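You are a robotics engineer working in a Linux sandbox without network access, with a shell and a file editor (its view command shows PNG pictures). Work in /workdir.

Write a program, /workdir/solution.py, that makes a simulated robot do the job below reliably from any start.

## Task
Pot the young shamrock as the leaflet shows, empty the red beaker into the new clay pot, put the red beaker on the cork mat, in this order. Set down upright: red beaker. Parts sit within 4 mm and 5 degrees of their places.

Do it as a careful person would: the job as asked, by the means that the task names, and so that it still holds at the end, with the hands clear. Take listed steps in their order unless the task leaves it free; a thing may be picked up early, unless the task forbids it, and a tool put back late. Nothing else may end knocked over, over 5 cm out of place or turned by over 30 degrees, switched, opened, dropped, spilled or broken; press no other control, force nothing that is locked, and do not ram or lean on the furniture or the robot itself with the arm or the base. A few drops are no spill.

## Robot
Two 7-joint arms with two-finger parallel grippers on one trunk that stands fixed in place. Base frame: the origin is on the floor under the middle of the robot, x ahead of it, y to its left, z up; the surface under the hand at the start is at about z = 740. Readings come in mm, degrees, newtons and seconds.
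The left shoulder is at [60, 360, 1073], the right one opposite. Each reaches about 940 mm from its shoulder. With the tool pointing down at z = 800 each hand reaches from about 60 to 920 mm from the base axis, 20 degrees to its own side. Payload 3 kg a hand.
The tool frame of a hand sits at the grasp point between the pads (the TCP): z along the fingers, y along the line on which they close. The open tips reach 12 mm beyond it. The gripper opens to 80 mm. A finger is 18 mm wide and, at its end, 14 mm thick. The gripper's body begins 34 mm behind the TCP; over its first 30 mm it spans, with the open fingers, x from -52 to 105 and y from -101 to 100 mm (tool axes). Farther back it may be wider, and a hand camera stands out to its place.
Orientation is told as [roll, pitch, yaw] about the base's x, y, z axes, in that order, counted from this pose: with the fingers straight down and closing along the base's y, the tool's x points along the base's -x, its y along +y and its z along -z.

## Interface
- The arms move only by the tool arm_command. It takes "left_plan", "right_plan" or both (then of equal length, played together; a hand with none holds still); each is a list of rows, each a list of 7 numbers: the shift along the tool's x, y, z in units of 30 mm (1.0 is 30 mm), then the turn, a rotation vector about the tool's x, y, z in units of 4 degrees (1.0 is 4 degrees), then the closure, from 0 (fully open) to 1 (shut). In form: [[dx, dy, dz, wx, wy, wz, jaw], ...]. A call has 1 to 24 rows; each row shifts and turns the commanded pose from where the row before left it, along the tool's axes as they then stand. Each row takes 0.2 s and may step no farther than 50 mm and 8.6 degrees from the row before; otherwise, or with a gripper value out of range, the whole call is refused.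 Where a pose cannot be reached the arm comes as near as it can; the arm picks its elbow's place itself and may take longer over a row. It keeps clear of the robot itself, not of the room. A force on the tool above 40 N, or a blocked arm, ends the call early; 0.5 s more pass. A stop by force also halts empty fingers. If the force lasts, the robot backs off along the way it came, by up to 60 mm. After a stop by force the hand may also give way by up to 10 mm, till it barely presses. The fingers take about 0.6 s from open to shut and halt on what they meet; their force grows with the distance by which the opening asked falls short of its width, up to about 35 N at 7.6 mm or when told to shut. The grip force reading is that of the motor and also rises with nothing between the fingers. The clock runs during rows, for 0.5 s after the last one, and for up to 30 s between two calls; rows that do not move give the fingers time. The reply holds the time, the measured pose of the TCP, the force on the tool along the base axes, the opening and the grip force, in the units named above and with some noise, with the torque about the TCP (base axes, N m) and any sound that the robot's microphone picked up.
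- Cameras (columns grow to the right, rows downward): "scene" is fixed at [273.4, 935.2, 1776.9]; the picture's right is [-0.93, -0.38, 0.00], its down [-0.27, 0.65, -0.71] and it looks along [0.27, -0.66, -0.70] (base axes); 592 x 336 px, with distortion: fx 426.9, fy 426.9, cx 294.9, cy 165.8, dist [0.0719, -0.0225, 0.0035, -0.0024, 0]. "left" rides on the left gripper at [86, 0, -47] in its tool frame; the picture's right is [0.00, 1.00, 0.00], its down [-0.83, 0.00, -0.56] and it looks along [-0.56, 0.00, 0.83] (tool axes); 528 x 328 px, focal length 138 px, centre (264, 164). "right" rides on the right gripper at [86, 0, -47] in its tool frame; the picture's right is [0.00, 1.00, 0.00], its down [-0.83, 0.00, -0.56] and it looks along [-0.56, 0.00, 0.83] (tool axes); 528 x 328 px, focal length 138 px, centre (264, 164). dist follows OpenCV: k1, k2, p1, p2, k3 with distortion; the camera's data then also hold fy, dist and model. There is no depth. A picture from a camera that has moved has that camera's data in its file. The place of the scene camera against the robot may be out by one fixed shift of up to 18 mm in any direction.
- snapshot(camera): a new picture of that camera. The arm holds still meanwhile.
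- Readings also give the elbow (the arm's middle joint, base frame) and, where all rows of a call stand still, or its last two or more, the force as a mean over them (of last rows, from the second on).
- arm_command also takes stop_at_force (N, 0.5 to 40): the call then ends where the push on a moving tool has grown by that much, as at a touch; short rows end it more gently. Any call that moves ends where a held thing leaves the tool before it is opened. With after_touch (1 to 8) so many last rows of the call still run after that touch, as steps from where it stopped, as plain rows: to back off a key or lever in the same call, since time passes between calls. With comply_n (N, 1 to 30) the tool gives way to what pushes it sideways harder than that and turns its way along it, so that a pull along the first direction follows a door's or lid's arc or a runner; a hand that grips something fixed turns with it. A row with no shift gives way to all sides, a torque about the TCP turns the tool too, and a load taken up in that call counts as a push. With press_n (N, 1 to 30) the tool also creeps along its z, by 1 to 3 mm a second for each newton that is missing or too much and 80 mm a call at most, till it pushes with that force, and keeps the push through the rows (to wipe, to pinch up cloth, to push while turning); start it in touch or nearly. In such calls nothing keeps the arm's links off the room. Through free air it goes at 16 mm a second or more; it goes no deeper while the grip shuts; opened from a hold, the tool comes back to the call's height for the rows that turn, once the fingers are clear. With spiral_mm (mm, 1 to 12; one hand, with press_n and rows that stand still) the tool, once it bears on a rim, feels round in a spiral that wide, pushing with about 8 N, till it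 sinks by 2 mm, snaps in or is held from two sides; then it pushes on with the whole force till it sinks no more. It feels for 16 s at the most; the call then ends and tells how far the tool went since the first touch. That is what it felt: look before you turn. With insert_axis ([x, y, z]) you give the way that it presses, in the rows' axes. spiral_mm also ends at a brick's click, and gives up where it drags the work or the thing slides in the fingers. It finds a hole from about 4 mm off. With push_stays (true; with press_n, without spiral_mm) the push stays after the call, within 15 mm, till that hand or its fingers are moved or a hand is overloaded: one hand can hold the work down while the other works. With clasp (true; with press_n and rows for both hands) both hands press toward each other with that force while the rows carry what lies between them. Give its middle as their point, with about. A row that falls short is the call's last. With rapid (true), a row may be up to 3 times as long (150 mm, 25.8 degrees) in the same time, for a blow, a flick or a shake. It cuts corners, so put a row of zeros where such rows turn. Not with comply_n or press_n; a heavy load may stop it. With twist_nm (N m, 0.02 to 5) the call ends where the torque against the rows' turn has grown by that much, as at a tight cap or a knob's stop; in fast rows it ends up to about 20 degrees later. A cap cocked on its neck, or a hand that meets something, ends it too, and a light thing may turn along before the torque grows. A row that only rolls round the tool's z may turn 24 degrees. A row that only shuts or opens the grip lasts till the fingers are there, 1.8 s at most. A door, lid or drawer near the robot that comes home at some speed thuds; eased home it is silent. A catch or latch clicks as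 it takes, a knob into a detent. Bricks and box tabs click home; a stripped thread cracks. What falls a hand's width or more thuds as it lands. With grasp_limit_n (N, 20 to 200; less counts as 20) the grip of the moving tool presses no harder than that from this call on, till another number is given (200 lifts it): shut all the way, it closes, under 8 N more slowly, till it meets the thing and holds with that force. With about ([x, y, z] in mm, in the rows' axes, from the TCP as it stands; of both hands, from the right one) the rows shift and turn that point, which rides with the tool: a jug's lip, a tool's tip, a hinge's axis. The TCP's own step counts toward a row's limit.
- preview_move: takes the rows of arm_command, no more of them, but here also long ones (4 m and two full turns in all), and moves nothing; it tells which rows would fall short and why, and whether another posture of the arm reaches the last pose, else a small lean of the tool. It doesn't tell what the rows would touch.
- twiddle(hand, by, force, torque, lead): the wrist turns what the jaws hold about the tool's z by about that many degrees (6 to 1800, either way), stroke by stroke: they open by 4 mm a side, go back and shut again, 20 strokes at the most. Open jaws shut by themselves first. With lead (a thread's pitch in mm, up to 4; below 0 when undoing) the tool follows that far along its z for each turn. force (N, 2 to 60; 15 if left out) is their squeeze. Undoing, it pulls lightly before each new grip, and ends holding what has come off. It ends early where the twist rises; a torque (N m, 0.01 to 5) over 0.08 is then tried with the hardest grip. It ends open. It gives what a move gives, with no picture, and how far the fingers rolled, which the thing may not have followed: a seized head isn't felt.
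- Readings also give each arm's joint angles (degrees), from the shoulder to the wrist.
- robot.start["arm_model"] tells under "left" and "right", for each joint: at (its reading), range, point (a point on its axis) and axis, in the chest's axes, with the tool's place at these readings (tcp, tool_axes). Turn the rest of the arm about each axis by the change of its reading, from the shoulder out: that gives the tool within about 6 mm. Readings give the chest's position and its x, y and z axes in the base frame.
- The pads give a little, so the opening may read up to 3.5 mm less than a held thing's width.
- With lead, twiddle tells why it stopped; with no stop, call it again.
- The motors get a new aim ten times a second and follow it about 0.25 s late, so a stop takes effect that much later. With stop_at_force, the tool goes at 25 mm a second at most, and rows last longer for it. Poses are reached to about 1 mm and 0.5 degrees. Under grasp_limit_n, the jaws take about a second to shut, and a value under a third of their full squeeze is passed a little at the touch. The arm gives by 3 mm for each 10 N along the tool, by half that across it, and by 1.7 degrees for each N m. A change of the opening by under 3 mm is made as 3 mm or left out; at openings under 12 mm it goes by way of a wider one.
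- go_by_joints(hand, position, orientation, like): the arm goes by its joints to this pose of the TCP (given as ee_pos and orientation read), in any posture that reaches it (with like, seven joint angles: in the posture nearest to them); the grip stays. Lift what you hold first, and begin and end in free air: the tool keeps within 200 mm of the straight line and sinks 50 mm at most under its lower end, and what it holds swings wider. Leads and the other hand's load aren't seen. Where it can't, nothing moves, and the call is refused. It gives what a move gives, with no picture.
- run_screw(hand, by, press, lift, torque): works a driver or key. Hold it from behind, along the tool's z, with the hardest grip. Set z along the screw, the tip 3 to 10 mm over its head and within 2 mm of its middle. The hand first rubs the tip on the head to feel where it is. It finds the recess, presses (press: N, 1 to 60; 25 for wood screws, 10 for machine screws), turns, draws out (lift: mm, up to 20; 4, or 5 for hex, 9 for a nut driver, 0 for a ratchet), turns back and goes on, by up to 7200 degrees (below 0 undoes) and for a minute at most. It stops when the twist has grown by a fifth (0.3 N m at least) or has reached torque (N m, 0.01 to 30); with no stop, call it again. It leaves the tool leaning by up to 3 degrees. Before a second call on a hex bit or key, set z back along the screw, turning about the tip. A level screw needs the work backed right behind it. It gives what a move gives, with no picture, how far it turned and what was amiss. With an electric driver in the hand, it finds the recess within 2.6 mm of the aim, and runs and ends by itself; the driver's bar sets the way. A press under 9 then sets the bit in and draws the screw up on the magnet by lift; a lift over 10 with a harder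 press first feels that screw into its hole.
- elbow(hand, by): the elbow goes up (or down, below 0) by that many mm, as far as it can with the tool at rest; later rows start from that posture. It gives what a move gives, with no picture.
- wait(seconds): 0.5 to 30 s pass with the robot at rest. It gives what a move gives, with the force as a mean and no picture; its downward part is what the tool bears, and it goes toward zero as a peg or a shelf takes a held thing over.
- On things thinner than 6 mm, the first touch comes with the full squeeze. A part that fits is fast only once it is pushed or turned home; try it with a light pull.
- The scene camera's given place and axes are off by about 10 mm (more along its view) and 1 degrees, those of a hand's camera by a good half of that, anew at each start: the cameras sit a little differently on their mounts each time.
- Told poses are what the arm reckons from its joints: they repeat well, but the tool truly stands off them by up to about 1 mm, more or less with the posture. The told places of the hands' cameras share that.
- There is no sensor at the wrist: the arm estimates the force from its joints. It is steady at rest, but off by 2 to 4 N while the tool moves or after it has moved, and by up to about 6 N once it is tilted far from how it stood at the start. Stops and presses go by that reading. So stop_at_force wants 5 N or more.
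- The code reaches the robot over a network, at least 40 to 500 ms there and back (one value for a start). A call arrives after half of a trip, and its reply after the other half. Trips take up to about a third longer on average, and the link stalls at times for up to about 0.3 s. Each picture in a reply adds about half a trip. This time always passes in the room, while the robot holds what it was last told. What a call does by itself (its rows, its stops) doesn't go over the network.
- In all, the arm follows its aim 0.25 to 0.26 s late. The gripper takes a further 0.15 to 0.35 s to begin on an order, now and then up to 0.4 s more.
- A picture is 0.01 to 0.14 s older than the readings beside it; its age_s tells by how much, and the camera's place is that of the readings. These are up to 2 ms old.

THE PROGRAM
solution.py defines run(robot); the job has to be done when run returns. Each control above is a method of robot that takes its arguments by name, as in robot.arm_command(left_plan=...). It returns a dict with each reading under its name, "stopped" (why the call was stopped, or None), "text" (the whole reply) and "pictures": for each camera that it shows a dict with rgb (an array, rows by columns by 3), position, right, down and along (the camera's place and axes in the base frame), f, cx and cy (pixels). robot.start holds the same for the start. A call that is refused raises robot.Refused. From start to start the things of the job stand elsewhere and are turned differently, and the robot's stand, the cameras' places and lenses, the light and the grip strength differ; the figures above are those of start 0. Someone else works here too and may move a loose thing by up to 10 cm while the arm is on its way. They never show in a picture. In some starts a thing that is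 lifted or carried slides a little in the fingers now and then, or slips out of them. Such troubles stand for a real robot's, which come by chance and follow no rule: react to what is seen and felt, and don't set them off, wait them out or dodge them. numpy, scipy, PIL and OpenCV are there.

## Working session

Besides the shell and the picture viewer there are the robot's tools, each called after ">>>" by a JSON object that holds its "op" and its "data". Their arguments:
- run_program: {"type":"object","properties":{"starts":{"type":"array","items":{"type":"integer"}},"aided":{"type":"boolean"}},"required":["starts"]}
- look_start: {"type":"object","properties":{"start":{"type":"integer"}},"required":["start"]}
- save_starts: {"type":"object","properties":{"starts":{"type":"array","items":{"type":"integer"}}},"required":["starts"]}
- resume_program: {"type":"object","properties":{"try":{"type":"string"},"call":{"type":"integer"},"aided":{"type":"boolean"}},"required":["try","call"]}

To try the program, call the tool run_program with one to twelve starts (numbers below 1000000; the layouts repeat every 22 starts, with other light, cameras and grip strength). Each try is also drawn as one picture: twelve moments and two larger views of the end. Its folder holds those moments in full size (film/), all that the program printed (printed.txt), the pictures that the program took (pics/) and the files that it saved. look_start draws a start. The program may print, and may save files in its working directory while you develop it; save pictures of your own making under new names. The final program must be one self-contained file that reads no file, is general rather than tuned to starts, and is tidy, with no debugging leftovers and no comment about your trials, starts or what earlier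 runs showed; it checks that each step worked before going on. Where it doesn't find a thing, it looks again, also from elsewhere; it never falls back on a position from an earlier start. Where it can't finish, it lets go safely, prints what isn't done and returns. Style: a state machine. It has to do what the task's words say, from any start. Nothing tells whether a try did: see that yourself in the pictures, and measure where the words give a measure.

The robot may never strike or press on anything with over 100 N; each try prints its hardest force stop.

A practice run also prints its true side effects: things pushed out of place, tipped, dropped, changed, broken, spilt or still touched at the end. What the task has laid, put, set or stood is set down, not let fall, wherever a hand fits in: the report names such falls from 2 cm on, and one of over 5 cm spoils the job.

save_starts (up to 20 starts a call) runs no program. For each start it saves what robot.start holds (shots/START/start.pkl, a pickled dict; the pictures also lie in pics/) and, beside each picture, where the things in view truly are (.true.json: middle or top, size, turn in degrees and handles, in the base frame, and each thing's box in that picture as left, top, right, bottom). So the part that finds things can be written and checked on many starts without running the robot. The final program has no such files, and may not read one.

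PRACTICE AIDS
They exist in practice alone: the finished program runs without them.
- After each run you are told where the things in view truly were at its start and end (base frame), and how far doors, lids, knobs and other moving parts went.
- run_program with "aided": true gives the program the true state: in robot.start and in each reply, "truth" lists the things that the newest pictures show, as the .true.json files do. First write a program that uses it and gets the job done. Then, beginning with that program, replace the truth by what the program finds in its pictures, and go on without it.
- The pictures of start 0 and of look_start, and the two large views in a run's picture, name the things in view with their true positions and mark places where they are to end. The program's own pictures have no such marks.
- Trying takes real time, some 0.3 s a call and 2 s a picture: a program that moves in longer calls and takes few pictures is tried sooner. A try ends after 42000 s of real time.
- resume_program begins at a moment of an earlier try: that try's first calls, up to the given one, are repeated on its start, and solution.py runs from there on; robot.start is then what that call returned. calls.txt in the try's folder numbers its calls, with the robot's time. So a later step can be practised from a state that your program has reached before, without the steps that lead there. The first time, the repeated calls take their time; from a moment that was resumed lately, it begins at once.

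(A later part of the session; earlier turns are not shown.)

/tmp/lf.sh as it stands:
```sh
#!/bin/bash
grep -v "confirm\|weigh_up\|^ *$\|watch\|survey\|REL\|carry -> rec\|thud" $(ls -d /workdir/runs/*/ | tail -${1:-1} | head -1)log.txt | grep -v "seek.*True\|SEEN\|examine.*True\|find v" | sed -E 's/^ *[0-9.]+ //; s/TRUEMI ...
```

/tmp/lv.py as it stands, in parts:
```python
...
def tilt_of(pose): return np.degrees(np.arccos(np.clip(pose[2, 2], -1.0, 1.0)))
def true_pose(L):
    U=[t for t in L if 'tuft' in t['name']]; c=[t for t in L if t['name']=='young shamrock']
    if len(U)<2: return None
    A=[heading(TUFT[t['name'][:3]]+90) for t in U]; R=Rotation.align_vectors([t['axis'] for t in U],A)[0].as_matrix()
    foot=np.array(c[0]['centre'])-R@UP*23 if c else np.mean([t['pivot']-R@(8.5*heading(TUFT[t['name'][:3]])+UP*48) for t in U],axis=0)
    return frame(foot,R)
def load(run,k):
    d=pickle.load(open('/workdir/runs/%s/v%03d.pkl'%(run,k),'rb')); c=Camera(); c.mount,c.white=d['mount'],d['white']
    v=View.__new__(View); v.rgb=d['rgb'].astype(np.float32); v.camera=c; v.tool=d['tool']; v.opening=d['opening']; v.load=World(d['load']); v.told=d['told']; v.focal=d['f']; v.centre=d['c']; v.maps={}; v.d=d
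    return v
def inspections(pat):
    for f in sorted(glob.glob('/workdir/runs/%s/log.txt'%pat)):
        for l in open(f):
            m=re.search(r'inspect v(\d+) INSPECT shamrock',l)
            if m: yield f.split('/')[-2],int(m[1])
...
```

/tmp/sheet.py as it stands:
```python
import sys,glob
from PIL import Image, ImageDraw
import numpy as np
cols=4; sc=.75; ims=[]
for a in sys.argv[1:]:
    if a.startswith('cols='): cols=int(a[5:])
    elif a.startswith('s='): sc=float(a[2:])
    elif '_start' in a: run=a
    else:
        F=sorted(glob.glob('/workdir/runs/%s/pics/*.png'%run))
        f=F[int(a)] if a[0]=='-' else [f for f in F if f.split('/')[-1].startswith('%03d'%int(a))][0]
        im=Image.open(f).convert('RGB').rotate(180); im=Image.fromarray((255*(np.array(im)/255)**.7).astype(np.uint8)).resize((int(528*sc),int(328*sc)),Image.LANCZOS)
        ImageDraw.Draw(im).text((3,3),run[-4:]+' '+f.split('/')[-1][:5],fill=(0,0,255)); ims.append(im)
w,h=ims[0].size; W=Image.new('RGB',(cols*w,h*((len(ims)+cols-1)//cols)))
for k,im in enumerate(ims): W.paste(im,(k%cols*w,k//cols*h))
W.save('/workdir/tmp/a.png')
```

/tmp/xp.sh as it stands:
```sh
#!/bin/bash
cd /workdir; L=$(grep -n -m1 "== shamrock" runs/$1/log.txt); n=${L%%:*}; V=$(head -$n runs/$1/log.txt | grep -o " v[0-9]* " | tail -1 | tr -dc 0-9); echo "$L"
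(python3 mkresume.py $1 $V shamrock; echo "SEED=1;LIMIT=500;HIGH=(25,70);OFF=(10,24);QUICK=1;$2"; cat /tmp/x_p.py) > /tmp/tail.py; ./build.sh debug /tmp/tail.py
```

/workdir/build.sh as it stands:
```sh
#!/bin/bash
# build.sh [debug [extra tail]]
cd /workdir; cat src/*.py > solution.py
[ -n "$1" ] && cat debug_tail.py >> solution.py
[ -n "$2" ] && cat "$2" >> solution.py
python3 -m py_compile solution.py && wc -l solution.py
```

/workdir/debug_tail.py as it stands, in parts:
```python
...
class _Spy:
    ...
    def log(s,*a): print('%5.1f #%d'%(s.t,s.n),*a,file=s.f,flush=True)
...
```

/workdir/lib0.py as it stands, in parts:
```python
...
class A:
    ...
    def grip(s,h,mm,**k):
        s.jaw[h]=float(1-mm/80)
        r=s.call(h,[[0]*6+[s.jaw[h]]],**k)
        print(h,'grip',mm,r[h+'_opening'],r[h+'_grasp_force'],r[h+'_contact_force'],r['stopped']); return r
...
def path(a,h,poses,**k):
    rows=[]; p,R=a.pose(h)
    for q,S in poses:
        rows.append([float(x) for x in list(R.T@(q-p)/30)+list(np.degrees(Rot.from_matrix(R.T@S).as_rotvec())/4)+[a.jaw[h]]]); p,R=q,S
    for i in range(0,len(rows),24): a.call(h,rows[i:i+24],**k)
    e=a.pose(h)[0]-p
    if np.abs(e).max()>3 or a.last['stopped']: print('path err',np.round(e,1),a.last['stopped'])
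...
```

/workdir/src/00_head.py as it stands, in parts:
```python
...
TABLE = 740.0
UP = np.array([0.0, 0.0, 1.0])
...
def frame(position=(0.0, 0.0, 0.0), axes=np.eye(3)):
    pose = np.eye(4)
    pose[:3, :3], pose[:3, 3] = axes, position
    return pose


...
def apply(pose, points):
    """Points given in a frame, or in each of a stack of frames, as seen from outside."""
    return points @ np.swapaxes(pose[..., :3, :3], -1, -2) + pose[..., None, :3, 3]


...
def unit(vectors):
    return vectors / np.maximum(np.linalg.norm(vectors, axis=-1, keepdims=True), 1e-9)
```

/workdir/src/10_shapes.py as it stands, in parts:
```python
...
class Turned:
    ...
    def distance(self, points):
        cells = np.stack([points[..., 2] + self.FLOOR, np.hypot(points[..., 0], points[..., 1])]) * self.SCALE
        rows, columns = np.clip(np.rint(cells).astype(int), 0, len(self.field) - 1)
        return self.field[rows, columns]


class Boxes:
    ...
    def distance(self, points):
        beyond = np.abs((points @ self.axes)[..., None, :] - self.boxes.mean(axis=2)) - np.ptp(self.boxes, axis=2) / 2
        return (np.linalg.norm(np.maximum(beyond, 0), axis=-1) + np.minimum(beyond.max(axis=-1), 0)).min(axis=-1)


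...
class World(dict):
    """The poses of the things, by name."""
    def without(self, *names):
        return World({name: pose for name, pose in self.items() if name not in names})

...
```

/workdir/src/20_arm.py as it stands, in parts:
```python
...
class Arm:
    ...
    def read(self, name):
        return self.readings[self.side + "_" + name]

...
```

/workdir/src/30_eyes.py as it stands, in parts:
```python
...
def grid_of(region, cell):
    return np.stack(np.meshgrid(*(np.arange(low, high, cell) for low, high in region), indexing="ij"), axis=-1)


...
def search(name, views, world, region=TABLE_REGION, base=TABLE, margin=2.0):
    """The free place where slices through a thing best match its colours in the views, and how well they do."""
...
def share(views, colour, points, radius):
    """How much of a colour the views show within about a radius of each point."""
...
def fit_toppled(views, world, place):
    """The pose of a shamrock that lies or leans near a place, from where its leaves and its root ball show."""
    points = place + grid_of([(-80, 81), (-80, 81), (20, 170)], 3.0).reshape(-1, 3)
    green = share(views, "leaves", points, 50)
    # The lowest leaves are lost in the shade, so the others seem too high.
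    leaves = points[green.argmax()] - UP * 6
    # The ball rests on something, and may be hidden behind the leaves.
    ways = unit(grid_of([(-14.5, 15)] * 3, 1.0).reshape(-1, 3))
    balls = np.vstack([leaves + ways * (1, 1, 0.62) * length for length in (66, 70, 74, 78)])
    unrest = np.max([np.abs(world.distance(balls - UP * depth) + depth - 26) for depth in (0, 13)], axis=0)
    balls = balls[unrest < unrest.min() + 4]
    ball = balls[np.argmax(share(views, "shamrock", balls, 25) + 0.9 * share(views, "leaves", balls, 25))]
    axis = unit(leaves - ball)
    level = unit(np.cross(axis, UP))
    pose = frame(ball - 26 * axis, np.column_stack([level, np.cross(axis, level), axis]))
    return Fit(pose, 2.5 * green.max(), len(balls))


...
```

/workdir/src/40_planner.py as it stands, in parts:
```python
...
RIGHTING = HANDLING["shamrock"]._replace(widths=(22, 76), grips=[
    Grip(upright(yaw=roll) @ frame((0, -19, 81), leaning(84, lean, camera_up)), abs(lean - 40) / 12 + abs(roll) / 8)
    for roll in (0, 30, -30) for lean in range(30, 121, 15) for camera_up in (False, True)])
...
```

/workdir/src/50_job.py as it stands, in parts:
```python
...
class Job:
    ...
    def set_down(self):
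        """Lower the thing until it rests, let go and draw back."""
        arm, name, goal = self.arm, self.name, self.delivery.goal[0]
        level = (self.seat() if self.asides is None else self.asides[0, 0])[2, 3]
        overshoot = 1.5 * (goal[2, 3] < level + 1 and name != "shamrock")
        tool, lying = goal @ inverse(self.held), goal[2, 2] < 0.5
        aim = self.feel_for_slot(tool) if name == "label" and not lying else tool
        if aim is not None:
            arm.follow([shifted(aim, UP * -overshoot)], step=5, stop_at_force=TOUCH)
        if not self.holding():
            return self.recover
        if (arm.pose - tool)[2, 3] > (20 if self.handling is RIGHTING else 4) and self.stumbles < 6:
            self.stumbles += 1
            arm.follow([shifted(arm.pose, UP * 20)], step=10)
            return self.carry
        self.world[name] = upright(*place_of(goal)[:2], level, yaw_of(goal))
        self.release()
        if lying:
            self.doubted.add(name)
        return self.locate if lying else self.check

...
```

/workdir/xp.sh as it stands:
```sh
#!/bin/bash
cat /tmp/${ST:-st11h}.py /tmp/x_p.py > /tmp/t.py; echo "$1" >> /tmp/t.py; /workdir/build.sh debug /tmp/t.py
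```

```bash
cd /workdir; python3 - <<'E'
import glob,re
for f in sorted(glob.glob('runs/1[3-8]*/log.txt')):
    cur=None;L=open(f).read().split('\n')
    for i,l in enumerate(L):
        m=re.search(r'choose == .*?: (.*) (left|right) grip(\d+)',l)
        if m: cur=(m[1],m[3])
        if cur and cur[0]=='shamrock' and 'set_down -> carry' in l: print(f[5:-8],cur[1],l[6:90],'STOP' in L[i-1]+L[i-2])
E
sed -n '/#234 grasp/,/#247/p' runs/181_start1044/log.txt | cut -c1-150; /tmp/xp.sh 156_start1028 'SEED=3;QUICK=14;LIMIT=650;OFF=(14,26)'
```

```text
133_start334 0 #270 set_down -> carry goal z784 TRUEMISS (10.8,-10.3) z802 tilt14  True
133_start334 0 #275 set_down -> carry goal z784 TRUEMISS (10.8,-12.5) z802 tilt15  True
133_start334 0 #280 set_down -> carry goal z784 TRUEMISS (11.2,-11.6) z802 tilt15  True
133_start334 0 #285 set_down -> carry goal z784 TRUEMISS (10.3,-11.2) z802 tilt15  True
133_start334 0 #290 set_down -> carry goal z784 TRUEMISS (11.2,-11.6) z802 tilt15  True
133_start334 0 #295 set_down -> carry goal z784 TRUEMISS (11.2,-11.6) z801 tilt15  True
133_start338 6 #139 set_down -> carry goal z740 TRUEMISS (-276.2,71.4) z758 tilt7  True
133_start338 6 #144 set_down -> carry goal z740 TRUEMISS (-276.2,71.4) z758 tilt6  True
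133_start338 6 #149 set_down -> carry goal z740 TRUEMISS (-276.3,72.4) z759 tilt6  True
133_start338 6 #154 set_down -> carry goal z740 TRUEMISS (-276.2,71.4) z755 tilt6  False
133_start338 6 #159 set_down -> carry goal z740 TRUEMISS (-276.2,71.4) z755 tilt5  False
133_start338 6 #164 set_down -> carry goal z740 TRUEMISS (-275.0,66.5) z759 tilt2  True
162_start1051 103 #53 set_down -> carry goal z740 TRUEMISS (-217.4,-106.8) z758 tilt7  True
162_start1051 103 #58 set_down -> carry goal z740 TRUEMISS (-218.4,-106.8) z758 tilt6  True
162_start1051 103 #63 set_down -> carry goal z740 TRUEMISS (-219.4,-107.8) z759 tilt6  True
162_start1051 103 #68 set_down -> carry goal z740 TRUEMISS (-219.4,-106.8) z758 tilt6  True
162_start1051 103 #73 set_down -> carry goal z740 TRUEMISS (-219.4,-106.8) z758 tilt6  True
162_start1051 103 #215 set_down -> carry goal z740 TRUEMISS (-185.4,-168.3) z759 tilt5  True
162_start1051 103 #220 set_down -> carry goal z740 TRUEMISS (-185.4,-168.3) z759 tilt5  True
162_start1051 103 #225 set_down -> carry goal z740 TRUEMISS (-184.4,-169.2) z759 tilt5  True
162_start1051 103 #230 set_down -> carry goal z740 TRUEMISS (-184.4,-168.2) z759 tilt5  True
162_start1051 103 #235 set_down -> carry goal z740 TRUEMISS (-184.3,-170.2) z759 tilt6  True
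162_start1051 103 #240 set_down -> carry goal z740 TRUEMISS (-185.4,-169.3) z759 tilt6  True
172_start1028 116 #271 set_down -> carry goal z740 TRUEMISS (-11.2,-168.0) z753 tilt28  True
172_start1028 116 #276 set_down -> carry goal z740 TRUEMISS (-12.2,-168.1) z753 tilt28  True
172_start1028 116 #281 set_down -> carry goal z740 TRUEMISS (-11.3,-167.0) z752 tilt28  True
172_start1028 116 #286 set_down -> carry goal z740 TRUEMISS (-11.2,-168.0) z753 tilt28  True
172_start1028 116 #291 set_down -> carry goal z740 TRUEMISS (-12.2,-168.1) z753 tilt28  True
172_start1028 116 #296 set_down -> carry goal z740 TRUEMISS (-12.3,-167.1) z752 tilt28  True
172_start1028 103  #375 set_down -> carry goal z740 TRUEMISS (-70.9,-212.5) z756 tilt17  True
172_start1028 103  #380 set_down -> carry goal z740 TRUEMISS (-70.9,-212.5) z756 tilt17  True
172_start1028 103  #385 set_down -> carry goal z740 TRUEMISS (-69.9,-212.4) z756 tilt17  True
172_start1028 103  #390 set_down -> carry goal z740 TRUEMISS (-70.6,-214.5) z756 tilt17  True
172_start1028 103  #395 set_down -> carry goal z740 TRUEMISS (-68.8,-213.3) z756 tilt16  True
172_start1028 103  #400 set_down -> carry goal z740 TRUEMISS (-68.7,-214.3) z756 tilt16  True
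181_start1044 100 #241 set_down -> carry goal z740 TRUEMISS (11.3,-253.6) z759 tilt8  True
181_start1044 100 #246 set_down -> carry goal z740 TRUEMISS (12.2,-253.9) z759 tilt8  True
181_start1044 100 #251 set_down -> carry goal z740 TRUEMISS (12.2,-253.9) z759 tilt9  True
181_start1044 100 #256 set_down -> carry goal z740 TRUEMISS (11.3,-253.6) z760 tilt8  True
181_start1044 100 #261 set_down -> carry goal z740 TRUEMISS (11.6,-252.7) z754 tilt8  False
181_start1044 100 #266 set_down -> carry goal z740 TRUEMISS (12.5,-253.0) z758 tilt9  True
804.9 #234 grasp open 28.2 -> carry intool [-1.2 -6.   3.9] 
809.5 #236 weigh_up v73 True o28.2 priore(-0.9,6.6,2.0 y4 t0/8) s0.63/71 e(-1.8,1.5,1.9 y4 t1/8) 
811.3 #238 weigh_up v74 True o28.2 priore(-2.0,1.9,1.7 y4 t0/8) s0.64/70 e(-2.5,0.6,1.7 y4 t0/8) 
815.4 #240    STOP arm_command stopped in row 7 (right hand): the force on the tool changed by as much as was asked; the 
817.0 #241 set_down -> carry goal z740 TRUEMISS (11.3,-253.6) z759 tilt8 
818.3 #243 weigh_up v75 True o28.2 priore(-2.0,0.6,2.1 y4 t0/8) s0.69/71 e(-2.2,0.0,2.2 y4 t0/8) 
822.6 #245    STOP arm_command stopped in row 7 (right hand): the force on the tool changed by as much as was asked; the 
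824.1 #246 set_down -> carry goal z740 TRUEMISS (12.2,-253.9) z759 tilt8 
825.4 #248 weigh_up v76 True o28.2 priore(-1.5,0.1,2.0 y4 t0/8) s0.72/71 e(-1.6,-0.0,2.0 y4 t0/8) 
829.5 #250    STOP arm_command stopped in row 7 (right hand): the force on the tool changed by as much as was asked; the 
831.0 #251 set_down -> carry goal z740 TRUEMISS (12.2,-253.9) z759 tilt9 
832.3 #253 weigh_up v77 True o28.2 priore(-2.3,-0.1,2.1 y4 t0/9) s0.77/71 e(-2.5,0.4,2.1 y4 t1/9) 
836.5 #255    STOP arm_command stopped in row 7 (right hand): the force on the tool changed by as much as was asked; the 
838.4 #256 set_down -> carry goal z740 TRUEMISS (11.3,-253.6) z760 tilt8 
839.7 #258 weigh_up v78 True o28.2 priore(-2.1,0.4,1.4 y4 t0/8) s0.75/71 e(-2.4,0.9,1.4 y4 t1/8) 
845.2 #261 set_down -> carry goal z740 TRUEMISS (11.6,-252.7) z754 tilt8 
846.8 #263 weigh_up v79 True o28.2 priore(-1.4,-0.0,2.6 y4 t0/8) s0.72/71 e(-1.4,-0.2,2.8 y4 t0/8) 
851.0 #265    STOP arm_command stopped in row 8 (right hand): the force on the tool changed by as much as was asked; the 
852.6 #266 set_down -> carry goal z740 TRUEMISS (12.5,-253.0) z758 tilt9 
853.9 #268 weigh_up v80 True o28.0 priore(-2.5,0.2,2.4 y5 t0/8) s0.70/71 e(-2.7,-0.4,2.3 y5 t0/8) 
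858.2 #270    STOP arm_command stopped in row 7 (right hand): the force on the tool changed by as much as was asked; the 
859.4 #271    MOVED shamrock [724.0, 141.0, 766.0] [-4. -1. -2.] yaw -7.0 tilt 2 arm_command tcp [-14.   8.  84.] -> [-15.   7.  84.]
862.8 #273 REL sham g0 o28.0 t9 -3.8 1.6 3.0 > 0.2 1.0 0.0
862.8 #273 set_down -> check goal z740 TRUEMISS (13.8,-255.5) z740 tilt0 
875.2 #278 examine v81 shamrock True 0.98 e(0.1,0.6,0.0 y-0) 
877.9 #280 watch v82 doubted {'pot'} 
877.9 #280 confirm v82 stand True s0.99/158 e(0.6,-0.0,0.1 y-0) 
877.9 #280 examine v82 pot True s0.97/238 e(0.0,0.0,-0.8) 
877.9 #280 SEEN pot 1.5 seen (-0.7,-1.0) TRUEMISS (-1.1,-0.8) z752 tilt0 yaw -161
879.8 #282 watch v83 doubted {'coir disc'} 
879.8 #282 confirm v83 stand True s1.00/116 e(0.6,0.1,0.1 y-0) 
879.8 #282 examine v83 coir disc True s0.96/94 e(-0.6,-0.1,0.0) 
879.8 #282 SEEN coir disc 16.7 seen (-16.8,2.5) TRUEMISS (-17.8,2.8) z771 tilt0 yaw -161
879.8 #282 choose == coir disc: pot left grip0 cost6 ASIDE [740. 380. 748.] (4s cpu)
900.9 #289 confirm v84 pot True s0.96/242 e(-0.9,1.2,-0.8) 
903.1 #291 confirm v85 pot True s0.93/245 e(-0.9,1.1,-0.8) 
905.4 #293 confirm v86 pot True s0.80/249 e(-0.8,1.2,-0.8) 
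908.4 #295    MOVED drainage disc [818.0, -96.0, 765.0] [-1.  3.  0.] yaw 4.0 tilt 0 arm_command tcp [-62.  32.  67.] -> [-61.  32.  68.]
908.4 #295    MOVED coir disc [834.0, -93.0, 777.0] [-3.  4.  0.] yaw 5.0 tilt 0 arm_command tcp [-78.  29.  55.] -> [-77.  29.  56.]
910.1 #297 weigh_up v87 True o6.8 priore(-1.3,-2.2,-0.0 t0/1) s0.65/223 e(-0.5,-0.3,0.7 t2/1) 
910.1 #297 grasp open 6.8 -> carry intool [ 2.4 -0.5  0.1] 
916.7 #298    MOVED drainage disc [818.0, -92.0, 787.0] [-37. 228. 117.] yaw -24.0 tilt 1 arm_command tcp [-62.  28.  69.] -> [-82. 278. 186.]
916.7 #298    MOVED coir disc [832.0, -87.0, 799.0] [-36. 222. 117.] yaw -24.0 tilt 1 arm_command tcp [-76.  23.  57.] -> [-96. 273. 174.]
920.5 #299    MOVED drainage disc [781.0, 136.0, 904.0] [ -39.  243. -129.] yaw -25.0 tilt 1 arm_command tcp [-45.  50.  69.] -> [-60. 307. -59.]
920.5 #299    MOVED coir disc [796.0, 135.0, 916.0] [ -41.  237. -128.] yaw -25.0 tilt 1 arm_command tcp [-60.  51.  57.] -> [-75. 308. -71.]
920.5 #300 weigh_up v88 True o6.8 priore(0.6,-0.7,1.6 t0/1) s0.91/223 e(0.7,-0.2,2.1 t1/1) 
927.6 #302    MOVED drainage disc [741.0, 378.0, 776.0] [-19.  55.  -2.] yaw 8.0 tilt 40 arm_command tcp [-20.  65.  68.] -> [-23.  72. 102.]
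927.6 #302    MOVED coir disc [754.0, 371.0, 788.0] [-23.  53.  -6.] yaw 8.0 tilt 40 arm_command tcp [-34.  72.  56.] -> [-36.  79.  90.]
930.9 #303    MOVED drainage disc [722.0, 433.0, 774.0] [ 6. -2. -5.] yaw 32.0 tilt 175 arm_command tcp [ -4.  17. 104.] -> [ -0.   0. 110.]
930.9 #303    MOVED coir disc [731.0, 424.0, 782.0] [ 12. -49. -35.] yaw -78.0 tilt 179 arm_command tcp [-13.  26.  96.] -> [ -9.   9. 102.]
936.0 #304    MOVED drainage disc [728.0, 431.0, 769.0] [ 14. -32. -23.] yaw 6.0 tilt 180 arm_command tcp [ -6.   2. 115.] -> [-22.  64. 114.]
936.0 #304    MOVED coir disc [743.0, 375.0, 747.0] [ 11. -35.  -1.] yaw 1.0 tilt 180 arm_command tcp [-21.  58. 137.] -> [-37. 120. 136.]
944.7 #306 dump DUMPED -> carry [([742.0, 399.0, 746.0], 180), ([754.0, 340.0, 746.0], 180), array([740., 380., 748.])] 
952.0 #309 weigh_up v89 True o6.8 priore(-0.4,1.2,1.7) s0.90/222 e(-0.6,1.4,1.8) 
952.0 #309 confirm v89 stand True s1.00/177 e(0.6,1.2,0.1 y-0) 
952.0 #309 confirm v89 saucer True s1.00/117 e(0.4,1.0,0.1) 
960.7 #313 REL pot g0 o6.8 t0 -0.8 2.2 0.8 > -0.8 2.2 0.8
960.7 #313 set_down -> check goal z752 TRUEMISS (-1.4,1.4) z752 tilt0 
963.1 #315 watch v90 doubted {'drainage disc', 'coir disc'} 
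963.1 #315 confirm v90 stand True s0.97/166 e(0.5,-0.5,0.1 y-0) 
963.1 #315 examine v90 pot True s0.90/230 e(-0.2,-0.4,-0.8) 
982.2 #328 inspect v95 INSPECT drainage disc True s0.81/230 e(-0.7,-0.5,-0.5 t0/180) 
982.2 #328 seek v95 drainage disc True e(-0.7,-0.5,-0.5 t0/180) 
999.6 #338 inspect v100 INSPECT coir disc True s0.97/223 e(-0.5,0.0,0.0 t0/180) 
999.6 #338 seek v100 coir disc True e(-0.5,0.0,0.0 t0/180) 
999.6 #338 SEEN pot 0.7 seen (-0.8,1.1) TRUEMISS (-1.4,1.4) z752 tilt0 yaw -161
999.6 #338 choose == drainage disc: drainage disc left grip1 cost6 ASIDE [560. 160. 740.] (20s cpu)
1026.2 #340 confirm v101 drainage disc True s0.91/44 e(-0.5,-2.1,-0.5 t0/180) 
1028.3 #342 confirm v102 drainage disc True s0.88/44 e(0.6,-2.1,-0.5 t0/180) 
1030.4 #344 confirm v103 drainage disc True s0.84/44 e(0.7,-2.0,-0.5 t0/180) 
1035.6 #348 weigh_up v104 True o54.2 priore(-0.2,0.5,-0.8 t0/180) s0.75/99 e(-0.4,0.2,0.7 t0/180) 
1035.6 #348 grasp open 54.2 -> carry intool [-0.3 -0.4 -0.6] 
1039.9 #350 weigh_up v105 True o54.2 priore(-0.2,-0.3,0.7 t0/180) s0.86/101 e(-0.6,-0.2,0.7 t0/180) 
1043.8 #352    STOP arm_command stopped in row 7 (left hand): the force on the tool changed by as much as was asked; the c
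1048.5 #355 REL drai g1 o54.2 t180 -1.4 0.0 0.5 > -1.4 0.0 0.5
1048.5 #355 set_down -> check goal z740 TRUEMISS (158.2,-324.3) z740 tilt180 
1050.1 #357 examine v106 drainage disc True s0.95/44 e(-1.0,0.9,-0.5 t0/180) 
1050.1 #357 choose == drainage disc: drainage disc right grip5 cost7  (6s cpu)
1071.7 #364 confirm v107 drainage disc True s0.90/44 e(0.2,0.1,-0.5 t0/180) 
1073.9 #366 confirm v108 drainage disc True s0.92/44 e(0.1,0.4,-0.5 t0/180) 
1076.1 #368 confirm v109 drainage disc True s0.90/44 e(0.6,1.0,-0.5 t0/180) 
1081.5 #372 weigh_up v110 True o54.2 priore(-0.6,0.4,-0.4 t0/180) s0.99/109 e(-0.4,-0.0,-0.1 t0/180) 
1081.5 #372 grasp open 54.2 -> carry intool [ 0.2 -0.6 -0.4] 
1086.4 #374 weigh_up v111 True o54.2 priore(-0.6,-0.1,-0.1 t9/171) s0.94/107 e(-1.0,-0.6,0.3 t9/171) 
1086.4 #374 confirm v111 stand True s0.92/167 e(0.1,-0.1,0.1 y-0) 
1086.4 #374 confirm v111 pot True s0.98/182 e(-0.4,-1.0,-0.8) 
1097.0 #379 REL drai g5 o54.2 t171 1.4 0.4 -0.5 > 3.3 1.0 -35.5
1097.0 #379 set_down -> check goal z795 TRUEMISS (3.3,-0.2) z759 tilt180 
1108.1 #384 confirm v112 stand True s1.00/89 e(0.7,0.3,0.1 y-0) 
1108.1 #384 examine v112 drainage disc True s0.80/44 e(0.8,0.5,-0.5 t0/180) 
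1108.1 #384 SEEN drainage disc 3.5 seen (3.1,-0.3) TRUEMISS (3.3,-0.2) z759 tilt180 yaw -161
1108.1 #384 choose == drainage disc: label right grip8 cost13  (0s cpu)
1121.1 #389 confirm v113 label True s1.00/79 e(-0.1,-0.9,-0.3 y-0) 
1123.5 #391 confirm v114 label True s1.00/96 e(-0.1,-0.8,-0.3 y-0) 
1125.6 #393 confirm v115 label True s0.99/113 e(-0.0,-0.8,-0.3 y-0) 
1130.5 #397 weigh_up v116 True o55.0 priore(-0.1,0.4,-0.4 y-0) s0.94/93 e(-0.0,0.4,-0.6 y-0 t1/0) 
1130.5 #397 grasp open 55.0 -> carry intool [ 0.6 -0.4 -0.4] 
1141.0 #400 weigh_up v117 True o55.0 priore(0.3,0.1,-0.0 y0 t28/28) s0.99/94 e(-0.6,0.1,-0.0 y0 t30/28) 
1141.0 #400 confirm v117 stand True s1.00/151 e(1.0,0.8,0.1 y-0) 
1141.0 #400 confirm v117 pot True s0.99/221 e(0.9,0.3,-0.8) 
1142.9 #402 weigh_up v118 True o55.0 priore(-0.9,1.0,-0.6 y-0 t28/28) s1.00/94 e(-1.7,1.1,-0.7 y-0 t31/28) 
1142.9 #402 confirm v118 stand True s1.00/146 e(0.4,1.0,0.1 y-0) 
1142.9 #402 confirm v118 pot True s0.97/222 e(0.3,0.7,-0.8) 
1151.5 #405    MOVED drainage disc [814.0, -97.0, 765.0] [3. 0. 0.] yaw -1.0 tilt 180 arm_command tcp [-11.   2.  43.] -> [-7.  3. 43.]
1156.1 #407 NUDGE drainage disc TRUEMISS (3.3,-0.2) z759 tilt180 > TRUEMISS (-0.5,1.1) z759 tilt180 way 4.2 az 157 divert TRUEMISS (-1.4,1.4) z752 til
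1165.8 #410 weigh_up v119 True o55.0 priore(-0.4,0.3,-0.8 y-0) s0.94/93 e(-0.2,0.3,-1.0 y-1 t1/0) 
1165.8 #410 confirm v119 block True s1.00/80 e(-0.2,-0.5,0.5) 
1171.9 #413 DABS 1 [0.3 0.1] tilt 0
1176.7 #416 REL labe g8 o55.0 t0 -1.0 -0.1 0.3 > -1.0 -0.1 0.3
1176.7 #416 set_down -> check goal z747 TRUEMISS (155.1,40.4) z747 tilt0 
1186.4 #421 watch v120 doubted {'drainage disc'} 
1186.4 #421 examine v120 label True s1.00/32 e(-1.3,-0.5,-0.3 y-1) 
1190.0 #423 watch v121 doubted {'drainage disc'} 
1190.0 #423 confirm v121 stand True s0.99/71 e(-0.2,0.9,0.1 y-0) 
1190.0 #423 examine v121 drainage disc True s0.84/44 e(-0.7,0.4,-0.5 t0/180) 
1190.0 #423 SEEN drainage disc 0.9 seen (0.0,1.4) TRUEMISS (-0.5,1.1) z759 tilt180 yaw -161
1190.0 #423 choose == coir disc: coir disc left grip1 cost5 ASIDE [560. 160. 740.] (16s cpu)
1214.8 #427 confirm v122 coir disc True s1.00/111 e(0.2,-0.4,0.0 t0/180) 
1217.0 #429 confirm v123 coir disc True s1.00/126 e(0.6,-0.5,0.0 t0/180) 
1219.1 #431 confirm v124 coir disc True s1.00/147 e(0.4,-0.5,0.0 t0/180) 
1224.3 #435 weigh_up v125 True o54.5 priore(0.3,-0.4,-0.7 t0/180) s1.00/101 e(0.8,-0.6,-0.2 t0/180) 
1224.3 #435 grasp open 54.5 -> carry intool [0.1 0.3 0.1] 
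1228.5 #437 weigh_up v126 True o54.5 priore(-0.6,-0.6,-0.1 t0/180) s1.00/102 e(-0.7,-0.7,-0.0 t0/180) 
1232.6 #439    STOP arm_command stopped in row 7 (left hand): the force on the tool changed by as much as was asked; the c
1237.7 #442 REL coir g1 o54.5 t180 0.5 0.9 0.0 > 0.5 0.9 0.0
1237.7 #442 set_down -> check goal z740 TRUEMISS (158.5,-326.5) z740 tilt180 
1247.8 #447 examine v127 coir disc True s1.00/89 e(-0.5,-0.1,0.0 t0/180) 
1247.8 #447 choose == coir disc: coir disc right grip5 cost7  (6s cpu)
1268.4 #454 confirm v128 coir disc True s1.00/115 e(0.4,-0.8,0.0 t0/180) 
1270.7 #456 confirm v129 coir disc True s1.00/131 e(0.4,-0.7,0.0 t0/180) 
1272.8 #458 confirm v130 coir disc True s1.00/153 e(0.5,-0.6,0.0 t0/180) 
1278.3 #462 weigh_up v131 True o54.2 priore(-0.1,-0.7,-0.3 t0/180) s1.00/108 e(0.3,-0.9,-0.1 t0/180) 
1278.3 #462 grasp open 54.2 -> carry intool [-0.3  0.2 -0.7] 
1283.3 #464 weigh_up v132 True o54.2 priore(0.7,-0.4,-0.3 t9/171) s1.00/107 e(0.5,-0.5,-0.3 t9/171) 
1283.3 #464 confirm v132 stand True s0.88/167 e(0.2,-0.1,0.1 y-0) 
1283.3 #464 confirm v132 pot True s0.98/188 e(-0.2,-1.1,-0.8) 
1294.1 #469 REL coir g5 o54.2 t171 0.8 0.7 0.0 > 0.5 1.6 -22.0
1294.1 #469 set_down -> check goal z793 TRUEMISS (-1.1,-0.8) z771 tilt180 
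1304.9 #474 confirm v133 stand True s1.00/108 e(0.3,0.3,0.1 y-0) 
1304.9 #474 examine v133 coir disc True s1.00/91 e(0.0,-0.0,0.0 t0/180) 
1304.9 #474 SEEN coir disc 1.6 seen (-0.8,-0.6) TRUEMISS (-1.1,-0.8) z771 tilt180 yaw -161
1304.9 #474 choose == shamrock: shamrock right grip0 cost3  (0s cpu)
1318.1 #479 confirm v134 shamrock True s0.91/54 e(-1.1,-0.4,0.0 y0) 
1319.9 #481 confirm v135 shamrock True s0.96/55 e(-1.5,-0.5,0.0 y-0) 
1322.1 #483 confirm v136 shamrock True s0.92/63 e(-1.2,-0.4,0.0 y-0) 
1324.3 #485 confirm v137 shamrock True s0.87/70 e(-1.1,-0.4,0.0 y-0) 
1330.2 #489 weigh_up v138 True o35.8 priore(1.0,-1.6,-0.1 y2) s0.87/71 e(-0.3,-0.8,-0.5 y2) 
1330.2 #489 grasp open 35.8 -> carry intool [ 1.2  1.2 -0.6] 
1334.2 #491 weigh_up v139 True o35.5 priore(-0.3,-0.2,-0.3 y1 t0/1) s0.76/71 e(-0.2,-0.1,-0.3 y1 t0/1) 
1334.2 #491 confirm v139 stand True s1.00/116 e(-0.4,0.1,0.1 y-0) 
1334.2 #491 confirm v139 pot True s0.99/186 e(-0.9,-0.5,-0.8) 
1345.1 #496 REL sham g0 o35.5 t1 -0.3 -0.2 0.0 > -0.3 -0.2 0.0
1345.1 #496 set_down -> check goal z784 TRUEMISS (0.2,-0.2) z784 tilt0 
1353.7 #501 confirm v140 stand True s1.00/157 e(-0.4,0.2,0.1 y-0) 
1353.7 #501 examine v140 shamrock True 0.98 e(-1.4,-0.0,0.0 y-0) 
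1353.7 #501 SEEN shamrock 1.4 seen (1.1,-0.3) TRUEMISS (0.2,-0.2) z784 tilt0 yaw -161
1359.3 #503 END todo [] [] sauc (-1.4,1.4) z746 tilt0 pot (-1.4,1.4) z752 tilt0 drai (-0.5,1.1) z759 tilt180 coir (-1.1,-0.8) z771 tilt180 sham (0.2,-
85:439.4 #193 choose == shamrock: shamrock left grip1 cost5  (0s cpu)
2129 solution.py
```

>>> {"op": "resume_program", "data": {"try": "156_start1028", "call": 193, "aided": true}}

```text
start 1028: the program ran to its end; ended at 1119 s after 320 calls; force stops 0; side effects: none; picture: runs/182_start1028/film.png
truly, at the start (base frame, mm): wooden pot stand middle [788.0, -122.0, 750.0], turned -96.0 degrees; yellow name label middle [641.0, -301.0, 769.0], turned -118.0 degrees; glazed saucer middle [627.0, 153.0, 753.0], turned 59.0 degrees; new clay pot middle [835.0, 89.0, 783.0], turned -17.0 degrees; drainage disc middle [599.0, 312.0, 746.0], turned -96.0 degrees; coir disc middle [852.0, 261.0, 747.0], turned -57.0 degrees; young shamrock middle [611.0, -178.0, 763.0], turned -173.0 degrees; red beaker middle [862.0, -295.0, 810.0], turned -178.0 degrees; cork mat top [736.0, -461.0, 745.0], turned -151.0 degrees; second young leaf tuft middle [615.0, -205.0, 834.0], turned to 0.0 degrees (shut -45.0, open 60.0); third young leaf tuft middle [637.0, -182.0, 838.0], turned to 0.0 degrees (shut -45.0, open 60.0); first young leaf tuft middle [584.0, -189.0, 830.0], turned to 0.0 degrees (shut -45.0, open 60.0); fourth young leaf tuft middle [625.0, -155.0, 836.0], turned to 0.0 degrees (shut -45.0, open 60.0); fifth young leaf tuft middle [593.0, -157.0, 834.0], turned to 0.0 degrees (shut -45.0, open 60.0); little label block middle [641.0, -301.0, 750.0], turned -118.0 degrees; cork mat middle [736.0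, -461.0, 743.0], turned -151.0 degrees
truly, at the end (base frame, mm): wooden pot stand middle [788.0, -122.0, 750.0], turned -96.0 degrees; yellow name label middle [641.0, -301.0, 769.0], turned -118.0 degrees; glazed saucer middle [805.0, -124.0, 759.0], turned 39.0 degrees; new clay pot middle [805.0, -126.0, 795.0], turned -25.0 degrees; drainage disc middle [804.0, -124.0, 765.0], turned -144.0 degrees; coir disc middle [805.0, -125.0, 777.0], turned -36.0 degrees; young shamrock middle [805.0, -125.0, 807.0], turned 84.0 degrees; red beaker middle [862.0, -295.0, 810.0], turned -178.0 degrees; cork mat top [736.0, -461.0, 745.0], turned -151.0 degrees
truly, parts that move: second young leaf tuft turns from -45 (shut) to 60 (open) degrees: 0 at the start, -21 to 0 on the way, -0.6 at the end; third young leaf tuft turns from -45 (shut) to 60 (open) degrees: 0 at the start, -0.7 to 0 on the way, -0.5 at the end; first young leaf tuft turns from -45 (shut) to 60 (open) degrees: 0 at the start, -6.5 to 0.5 on the way, 0.5 at the end; fourth young leaf tuft turns from -45 (shut) to 60 (open) degrees: 0 at the start, -12 to 0.1 on the way, -0.7 at the end; fifth young leaf tuft turns from -45 (shut) to 60 (open) degrees: 0 at the start, -30.4 to 0 on the way, -0.4 at the end
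```

```bash
cd /workdir; /tmp/lf.sh | grep -v "MOVED \(coir\|drai\)" | head -90
```

```text
#0 choose == S: S left grip1 cost5  
#17 grasp open 34.6 -> carry
#25 SLIP h54 r25 (-17.7,-19.9) z775 tilt16
#47 LEAN True top [-1.  -0.1  2.3] axis 2 yaw 2 tilt 16
#47 inspect v14 INSPECT S True s2.11/3756 e(-3.9,5.6,0.7 y-84 t14/16) 
#47 choose == S: S right grip100 cost3 ASIDE [720. 120. 740.] 
#57 grasp open 45.7 -> recover
#66 examine v21 S False 0.36 e(-14.1,11.4,3.6 y146 t0/20) 
#77 LEAN True top [-4.4 -0.6  4.2] axis 7 yaw 3 tilt 20
#77 inspect v25 INSPECT S True s2.08/2995 e(-8.1,4.3,2.1 y-80 t13/20) 
#77 choose == S: S right grip100 cost3 ASIDE [720. 120. 740.] 
#92 grasp open 33.8 -> carry
#96    STOP the force on the tool changed by as much as was asked; the 
#97 set_down -> carry goal z740 (-60.2,-208.3) z759 tilt5 
#101    STOP the force on the tool changed by as much as was asked; the 
#102 set_down -> carry goal z740 (-60.1,-209.3) z759 tilt5 
#106    STOP the force on the tool changed by as much as was asked; the 
#107 set_down -> carry goal z740 (-60.1,-209.3) z759 tilt5 
#111    STOP the force on the tool changed by as much as was asked; the 
#112 set_down -> carry goal z740 (-61.1,-209.4) z759 tilt4 
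#116    STOP the force on the tool changed by as much as was asked; the 
#117 set_down -> carry goal z740 (-60.1,-209.3) z759 tilt5 
#121    STOP the force on the tool changed by as much as was asked; the 
#122 set_down -> carry goal z740 (-60.0,-210.3) z759 tilt5 
#126    STOP the force on the tool changed by as much as was asked; the 
#129 set_down -> check goal z740 (-59.2,-208.2) z740 tilt0 
#135 choose == coir disc: pot left grip0 cost7 ASIDE [720. 160. 748.] 
#150 grasp open 5.8 -> carry
#158 dump DUMPED -> carry [([733.0, 179.0, 746.0], 180), ([686.0, 142.0, 746.0], 180), ([720., 160., 748.])] 
#164 set_down -> check goal z752 (2.2,1.3) z752 tilt0 
#179 inspect v52 INSPECT drainage disc True s0.88/229 e(-1.0,-0.2,-0.5 t0/180) 
#189 inspect v57 INSPECT coir disc True s0.97/227 e(0.5,-0.4,0.0 t0/180) 
#189 choose == drainage disc: drainage disc right grip10 cost12  
#198 approach -> recover 
#214 inspect v64 INSPECT drainage disc True s0.86/222 e(-0.7,-0.3,-0.5 t0/180) 
#214 choose == drainage disc: drainage disc right grip10 cost12  
#223 approach -> recover 
#239 inspect v71 INSPECT drainage disc True s0.86/222 e(-0.7,-0.4,-0.5 t0/180) 
#239 choose == drainage disc: drainage disc right grip10 cost12  
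#254 grasp open 54.4 -> carry
#263 set_down -> check goal z795 (0.3,0.1) z759 tilt180 
#268 choose == coir disc: coir disc right grip0 cost6  
#281 grasp open 54.4 -> carry
#288 set_down -> check goal z791 (0.3,0.1) z771 tilt180 
#293 choose == S: S right grip2 cost5  
#306 grasp open 33.8 -> carry
#313 set_down -> check goal z784 (1.2,1.2) z784 tilt0 
#320 END todo [] [] sauc (0.2,1.1) z746 tilt0 pot (2.2,1.3) z752 tilt0 drai (0.3,0.1) z759 tilt180 coir (1.2,1.2) z771 t
```

```bash
cd /workdir; python3 - <<'E'
import sys; sys.path.insert(0,'/workdir'); from ed import *
sub('src/50_job.py','(20 if self.handling is RIGHTING else 4)','(20 if name == "shamrock" else 4)')
E
cat > /tmp/t5.py <<'E'
exec(open('/tmp/lv.py').read())
def ft(views, world, leaves, lam, k, tol):
    ways = unit(grid_of([(-14.5, 15)] * 3, 1.0).reshape(-1, 3))
    balls = np.vstack([leaves + ways * (1, 1, k)*length for length in (66, 70, 74, 78)])
    unrest = np.max([np.abs(world.distance(balls - UP * depth) + depth - 26) for depth in (0, 13)], axis=0)
    balls = balls[unrest < unrest.min() + tol]
    ball = balls[np.argmax(share(views, "shamrock", balls, 25) + 0.9 * share(views, "leaves", balls, 25)+lam*(unit(leaves-balls)[:,2] if lam>0 else balls[:,2]/50))]
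    axis = unit(leaves - ball)
    level = unit(np.cross(axis, UP))
    return frame(ball - 26 * axis, np.column_stack([level, np.cross(axis, level), axis]))
C=[(0,.62,4),(.05,.62,4),(.1,.62,4),(.15,.62,4),(.2,.62,4),(-.1,.62,4)]; E=[]
for run,k in inspections('1[678]*'):
    try: V=[load(run,j) for j in (k-2,k-1,k)]
    except Exception as e: continue
    T=next((t for t in (true_pose(v.d.get('raw',[])) for v in V[::-1]) if t is not None),None)
    if T is None: continue
    W=World(V[-1].d['world'])
    L=apply(T,UP[None]*76)[0]; place=L*(1,1,0)+UP*TABLE
    points = place + grid_of([(-80, 81), (-80, 81), (20, 170)], 3.0).reshape(-1, 3)
    leaves=points[share(V, "leaves", points, 50).argmax()]-UP*6
    R=[ft(V,W.without('shamrock'),leaves,*c) for c in C]
    e=[np.degrees(np.arccos(min(1,r[:3,2]@T[:3,2]))) for r in R]; E.append((tilt_of(T),e))
    if max(e)>12: print(run[:3],'%3d'%k,'tilt %2.0f'%tilt_of(T),np.round(e))
for lo,hi in((0,40),(40,180)):
    A=np.array([e for t,e in E if lo<=t<hi]); print(len(A),np.round(A.mean(0),1).tolist(),np.round(A.max(0),1).tolist())
E
python3 /tmp/t5.py; python3 /tmp/sheet.py 180_start1051 cols=3 s=1 $(ls runs/180_start1051/pics/*.png | sed 's/.*\///; s/_.*//' | sed -n '83,85p'); sed -n '/#266 SLIP/,/#290 choose/p' runs/180_start1051/log.txt | cut -c1-130
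```

```text
167  10 tilt  0 [23. 16. 12. 10. 10. 18.]
167  37 tilt 64 [ 7.  7.  7. 10. 12.  7.]
168  18 tilt 62 [ 9. 10. 10. 11. 12. 10.]
171 115 tilt 74 [11. 15. 16. 16. 17. 16.]
180  85 tilt 13 [82. 82. 82. 82. 82. 82.]
181  30 tilt 13 [87. 87. 87. 87. 87. 87.]
181  67 tilt  0 [81. 81. 81. 81. 81. 81.]
26 [15.9, 15.5, 15.1, 15.1, 14.9, 15.6] [86.6, 86.6, 86.6, 86.6, 86.6, 86.6]
29 [5.6, 5.7, 5.6, 5.8, 6.1, 5.6] [11.9, 14.5, 15.6, 15.7, 17.0, 15.6]
690.6 #266 SLIP h50 r20 TRUEMISS (-9.7,25.8) z777 tilt13
704.2 #276 find v81 shamrock True 0.53 s0.80/54 e(-2.7,-1.3,-0.5 y-108 t0/13) 
706.9 #278 watch v82 doubted {'shamrock'} 
706.9 #278 examine v82 shamrock False 0.52 e(9.0,7.6,-0.5 y-2 t0/13) 
706.9 #278 find v82 shamrock False 0.21 s0.67/6 e(70.1,23.0,-44.0 y-108 t0/13) 
726.2 #290 inspect v85 INSPECT shamrock True s2.09/2070 e(56.7,-40.4,44.8 y-65 t81/13) 
726.2 #290 seek v85 shamrock True e(56.7,-40.4,44.8 y-65 t81/13) 
726.2 #290 choose == shamrock: shamrock left grip103 cost5 ASIDE [740. 200. 740.] (3s cpu)
```

```bash
cd /workdir; cat > /tmp/t6.py <<'E'
exec(open('/tmp/lv.py').read())
ways = unit(grid_of([(-14.5, 15)] * 3, 1.0).reshape(-1, 3))
SETS={'a':[(l,l,.62*l) for l in (66,70,74,78)],'b':[(66,66,42),(70,70,46),(74,74,50),(78,78,54)],'c':[(66,66,41),(70,70,46),(74,74,51),(78,78,56)]}
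C=[('a',0,4,0),('a',0.1,10,40),('b',0,4,0),('b',0.1,4,0),('b',0.1,8,40),('b',0.1,8,80),('c',0.1,4,0),('c',0.15,8,60)]; E=[]; rng=np.random.default_rng(0)
for run,k in inspections('1[678]*'):
    try: V=[load(run,j) for j in (k-2,k-1,k)]
    except Exception as e: continue
    T=next((t for t in (true_pose(v.d.get('raw',[])) for v in V[::-1]) if t is not None),None)
    if T is None: continue
    W=World(V[-1].d['world']).without('shamrock')
    L=apply(T,UP[None]*76)[0]; place=L*(1,1,0)+UP*TABLE
    points = place + grid_of([(-80, 81), (-80, 81), (20, 170)], 3.0).reshape(-1, 3)
    l0=points[share(V, "leaves", points, 50).argmax()]-UP*6
    for j in range(2):
        leaves=l0+(0 if j==0 else rng.normal(0,1.5,3)); D={}
        for s,S in SETS.items():
            balls=np.vstack([leaves+ways*x for x in S]); un=np.max([np.abs(W.distance(balls - UP * depth) + depth - 26) for depth in (0, 13)], axis=0)
            m=un<un.min()+10; balls,un=balls[m],un[m]
            D[s]=balls,un,share(V, "shamrock", balls, 25) + 0.9 * share(V, "leaves", balls, 25),unit(leaves-balls)
        e=[];z=[]
        for s,lam,tol,soft in C:
            balls,un,col,ax=D[s]; i=np.argmax(np.where(un<un.min()+tol,col+lam*ax[:,2]-(un/soft if soft else 0),-9))
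            e.append(np.degrees(np.arccos(min(1,ax[i]@T[:3,2])))); z.append(abs((balls[i]+ax[i]*69-apply(T,UP[None]*95)[0])@T[:3,2]))
        E.append((tilt_of(T),e,z))
        if max(e)>15: print(run[:3],'%3d'%k,'tilt %2.0f'%tilt_of(T),np.round(e))
for lo,hi in((0,40),(40,180)):
    A=np.array([e for t,e,z in E if lo<=t<hi]); Z=np.array([z for t,e,z in E if lo<=t<hi]); print(len(A),np.round(np.median(A,0),1).tolist(),np.round(A.max(0),1).tolist(),'z',np.round(np.median(Z,0),1).tolist(),np.round(np.percentile(Z,90,axis=0),1).tolist())
E
python3 /tmp/t6.py
```

```text
167  10 tilt  0 [21. 23. 23. 15.  4.  5. 12.  4.]
167  10 tilt  0 [21. 13. 21. 12. 30.  4. 12. 30.]
168  18 tilt 62 [ 9. 17. 11. 13. 11. 11. 15. 11.]
170  86 tilt 16 [ 2. 15.  2.  2. 15.  2.  2.  3.]
170  86 tilt 16 [ 6. 13.  6.  6. 15.  4.  6.  8.]
171 115 tilt 74 [11. 13. 12. 16. 15. 15. 15. 14.]
171 115 tilt 74 [12. 15. 14. 17. 15. 15. 16. 15.]
172 100 tilt 72 [11. 17. 10. 10. 14. 14. 11. 13.]
172 100 tilt 72 [14. 20. 12. 12. 17. 15. 11. 16.]
178  63 tilt 15 [10.  4. 10. 10. 19. 14. 10.  4.]
178  74 tilt 22 [ 9. 10. 12. 12. 17. 10. 12.  9.]
178  74 tilt 22 [12. 13. 12. 12. 22. 14. 12. 14.]
178  92 tilt 26 [ 9. 15.  9.  9. 16.  9.  7. 16.]
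178  92 tilt 26 [ 8. 10.  7.  7. 16.  9.  8. 10.]
178 102 tilt 26 [ 6.  9. 14. 14. 15.  8.  6.  9.]
178 120 tilt 21 [ 8. 12. 10. 10. 16. 11.  8. 12.]
178 120 tilt 21 [17. 20. 16. 16. 23. 16. 17. 14.]
178 129 tilt 24 [ 8.  3. 16. 16.  7.  7.  8.  5.]
178 129 tilt 24 [13. 13. 17. 17.  8.  8. 13.  4.]
178 138 tilt 25 [ 4. 15.  4.  4. 15.  4.  4.  4.]
180  12 tilt  0 [13. 20. 12.  9.  8.  8.  9.  8.]
180  12 tilt  0 [12. 14. 11.  9. 24. 24.  9.  7.]
180  33 tilt 17 [10. 14. 10. 10. 16. 16. 10. 16.]
180  33 tilt 17 [14. 18. 14. 10.  6. 11. 10.  3.]
180  85 tilt 13 [82.  7.  5.  5.  6.  6.  5.  5.]
180  85 tilt 13 [81.  8.  5.  5.  5.  5.  5.  6.]
181  30 tilt 13 [87. 12.  6.  6.  8.  6.  7.  6.]
181  67 tilt  0 [83.  6. 14. 12. 15. 15. 11. 22.]
181  67 tilt  0 [15. 12. 15. 13. 25. 25. 12. 11.]
52 [7.9, 8.4, 8.5, 7.4, 8.8, 7.3, 6.6, 6.6] [86.6, 22.9, 22.9, 17.2, 30.1, 24.7, 16.5, 30.1] z [2.0, 1.6, 1.7, 1.6, 1.8, 1.3, 1.2, 1.3] [4.6, 3.9, 3.9, 3.8, 4.6, 3.5, 3.8, 4.1]
58 [6.2, 5.3, 6.0, 5.0, 5.9, 6.1, 5.3, 5.7] [14.1, 20.0, 14.1, 16.6, 16.9, 15.2, 16.3, 16.0] z [1.4, 1.8, 1.8, 2.4, 1.6, 1.6, 2.6, 1.2] [3.8, 4.8, 4.2, 3.9, 4.7, 4.7, 4.4, 4.7]
```

```bash
cd /workdir; python3 - <<'E'
import sys; sys.path.insert(0,'/workdir'); from ed import *
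f='src/30_eyes.py'
sub(f,'''    # The ball rests on something, and may be hidden behind the leaves.
''','''    # The ball rests on something. Where it is hidden behind the leaves, the steepest pose is the likeliest.
''')
sub(f,"leaves + ways * (1, 1, 0.62) * length for length in (66, 70, 74, 78)]","leaves + ways * spans for spans in np.linspace((66, 66, 41), (78, 78, 56), 4)]")
sub(f,'''    ball = balls[np.argmax(share(views, "shamrock", balls, 25) + 0.9 * share(views, "leaves", balls, 25))]
''','''    colours = share(views, "shamrock", balls, 25) + 0.9 * share(views, "leaves", balls, 25)
    ball = balls[np.argmax(colours + 0.1 * unit(leaves - balls)[:, 2])]
''')
E
./build.sh debug; mkdir -p tmp/bak183; cp src/*.py tmp/bak183/
```

```text
2073 solution.py
```

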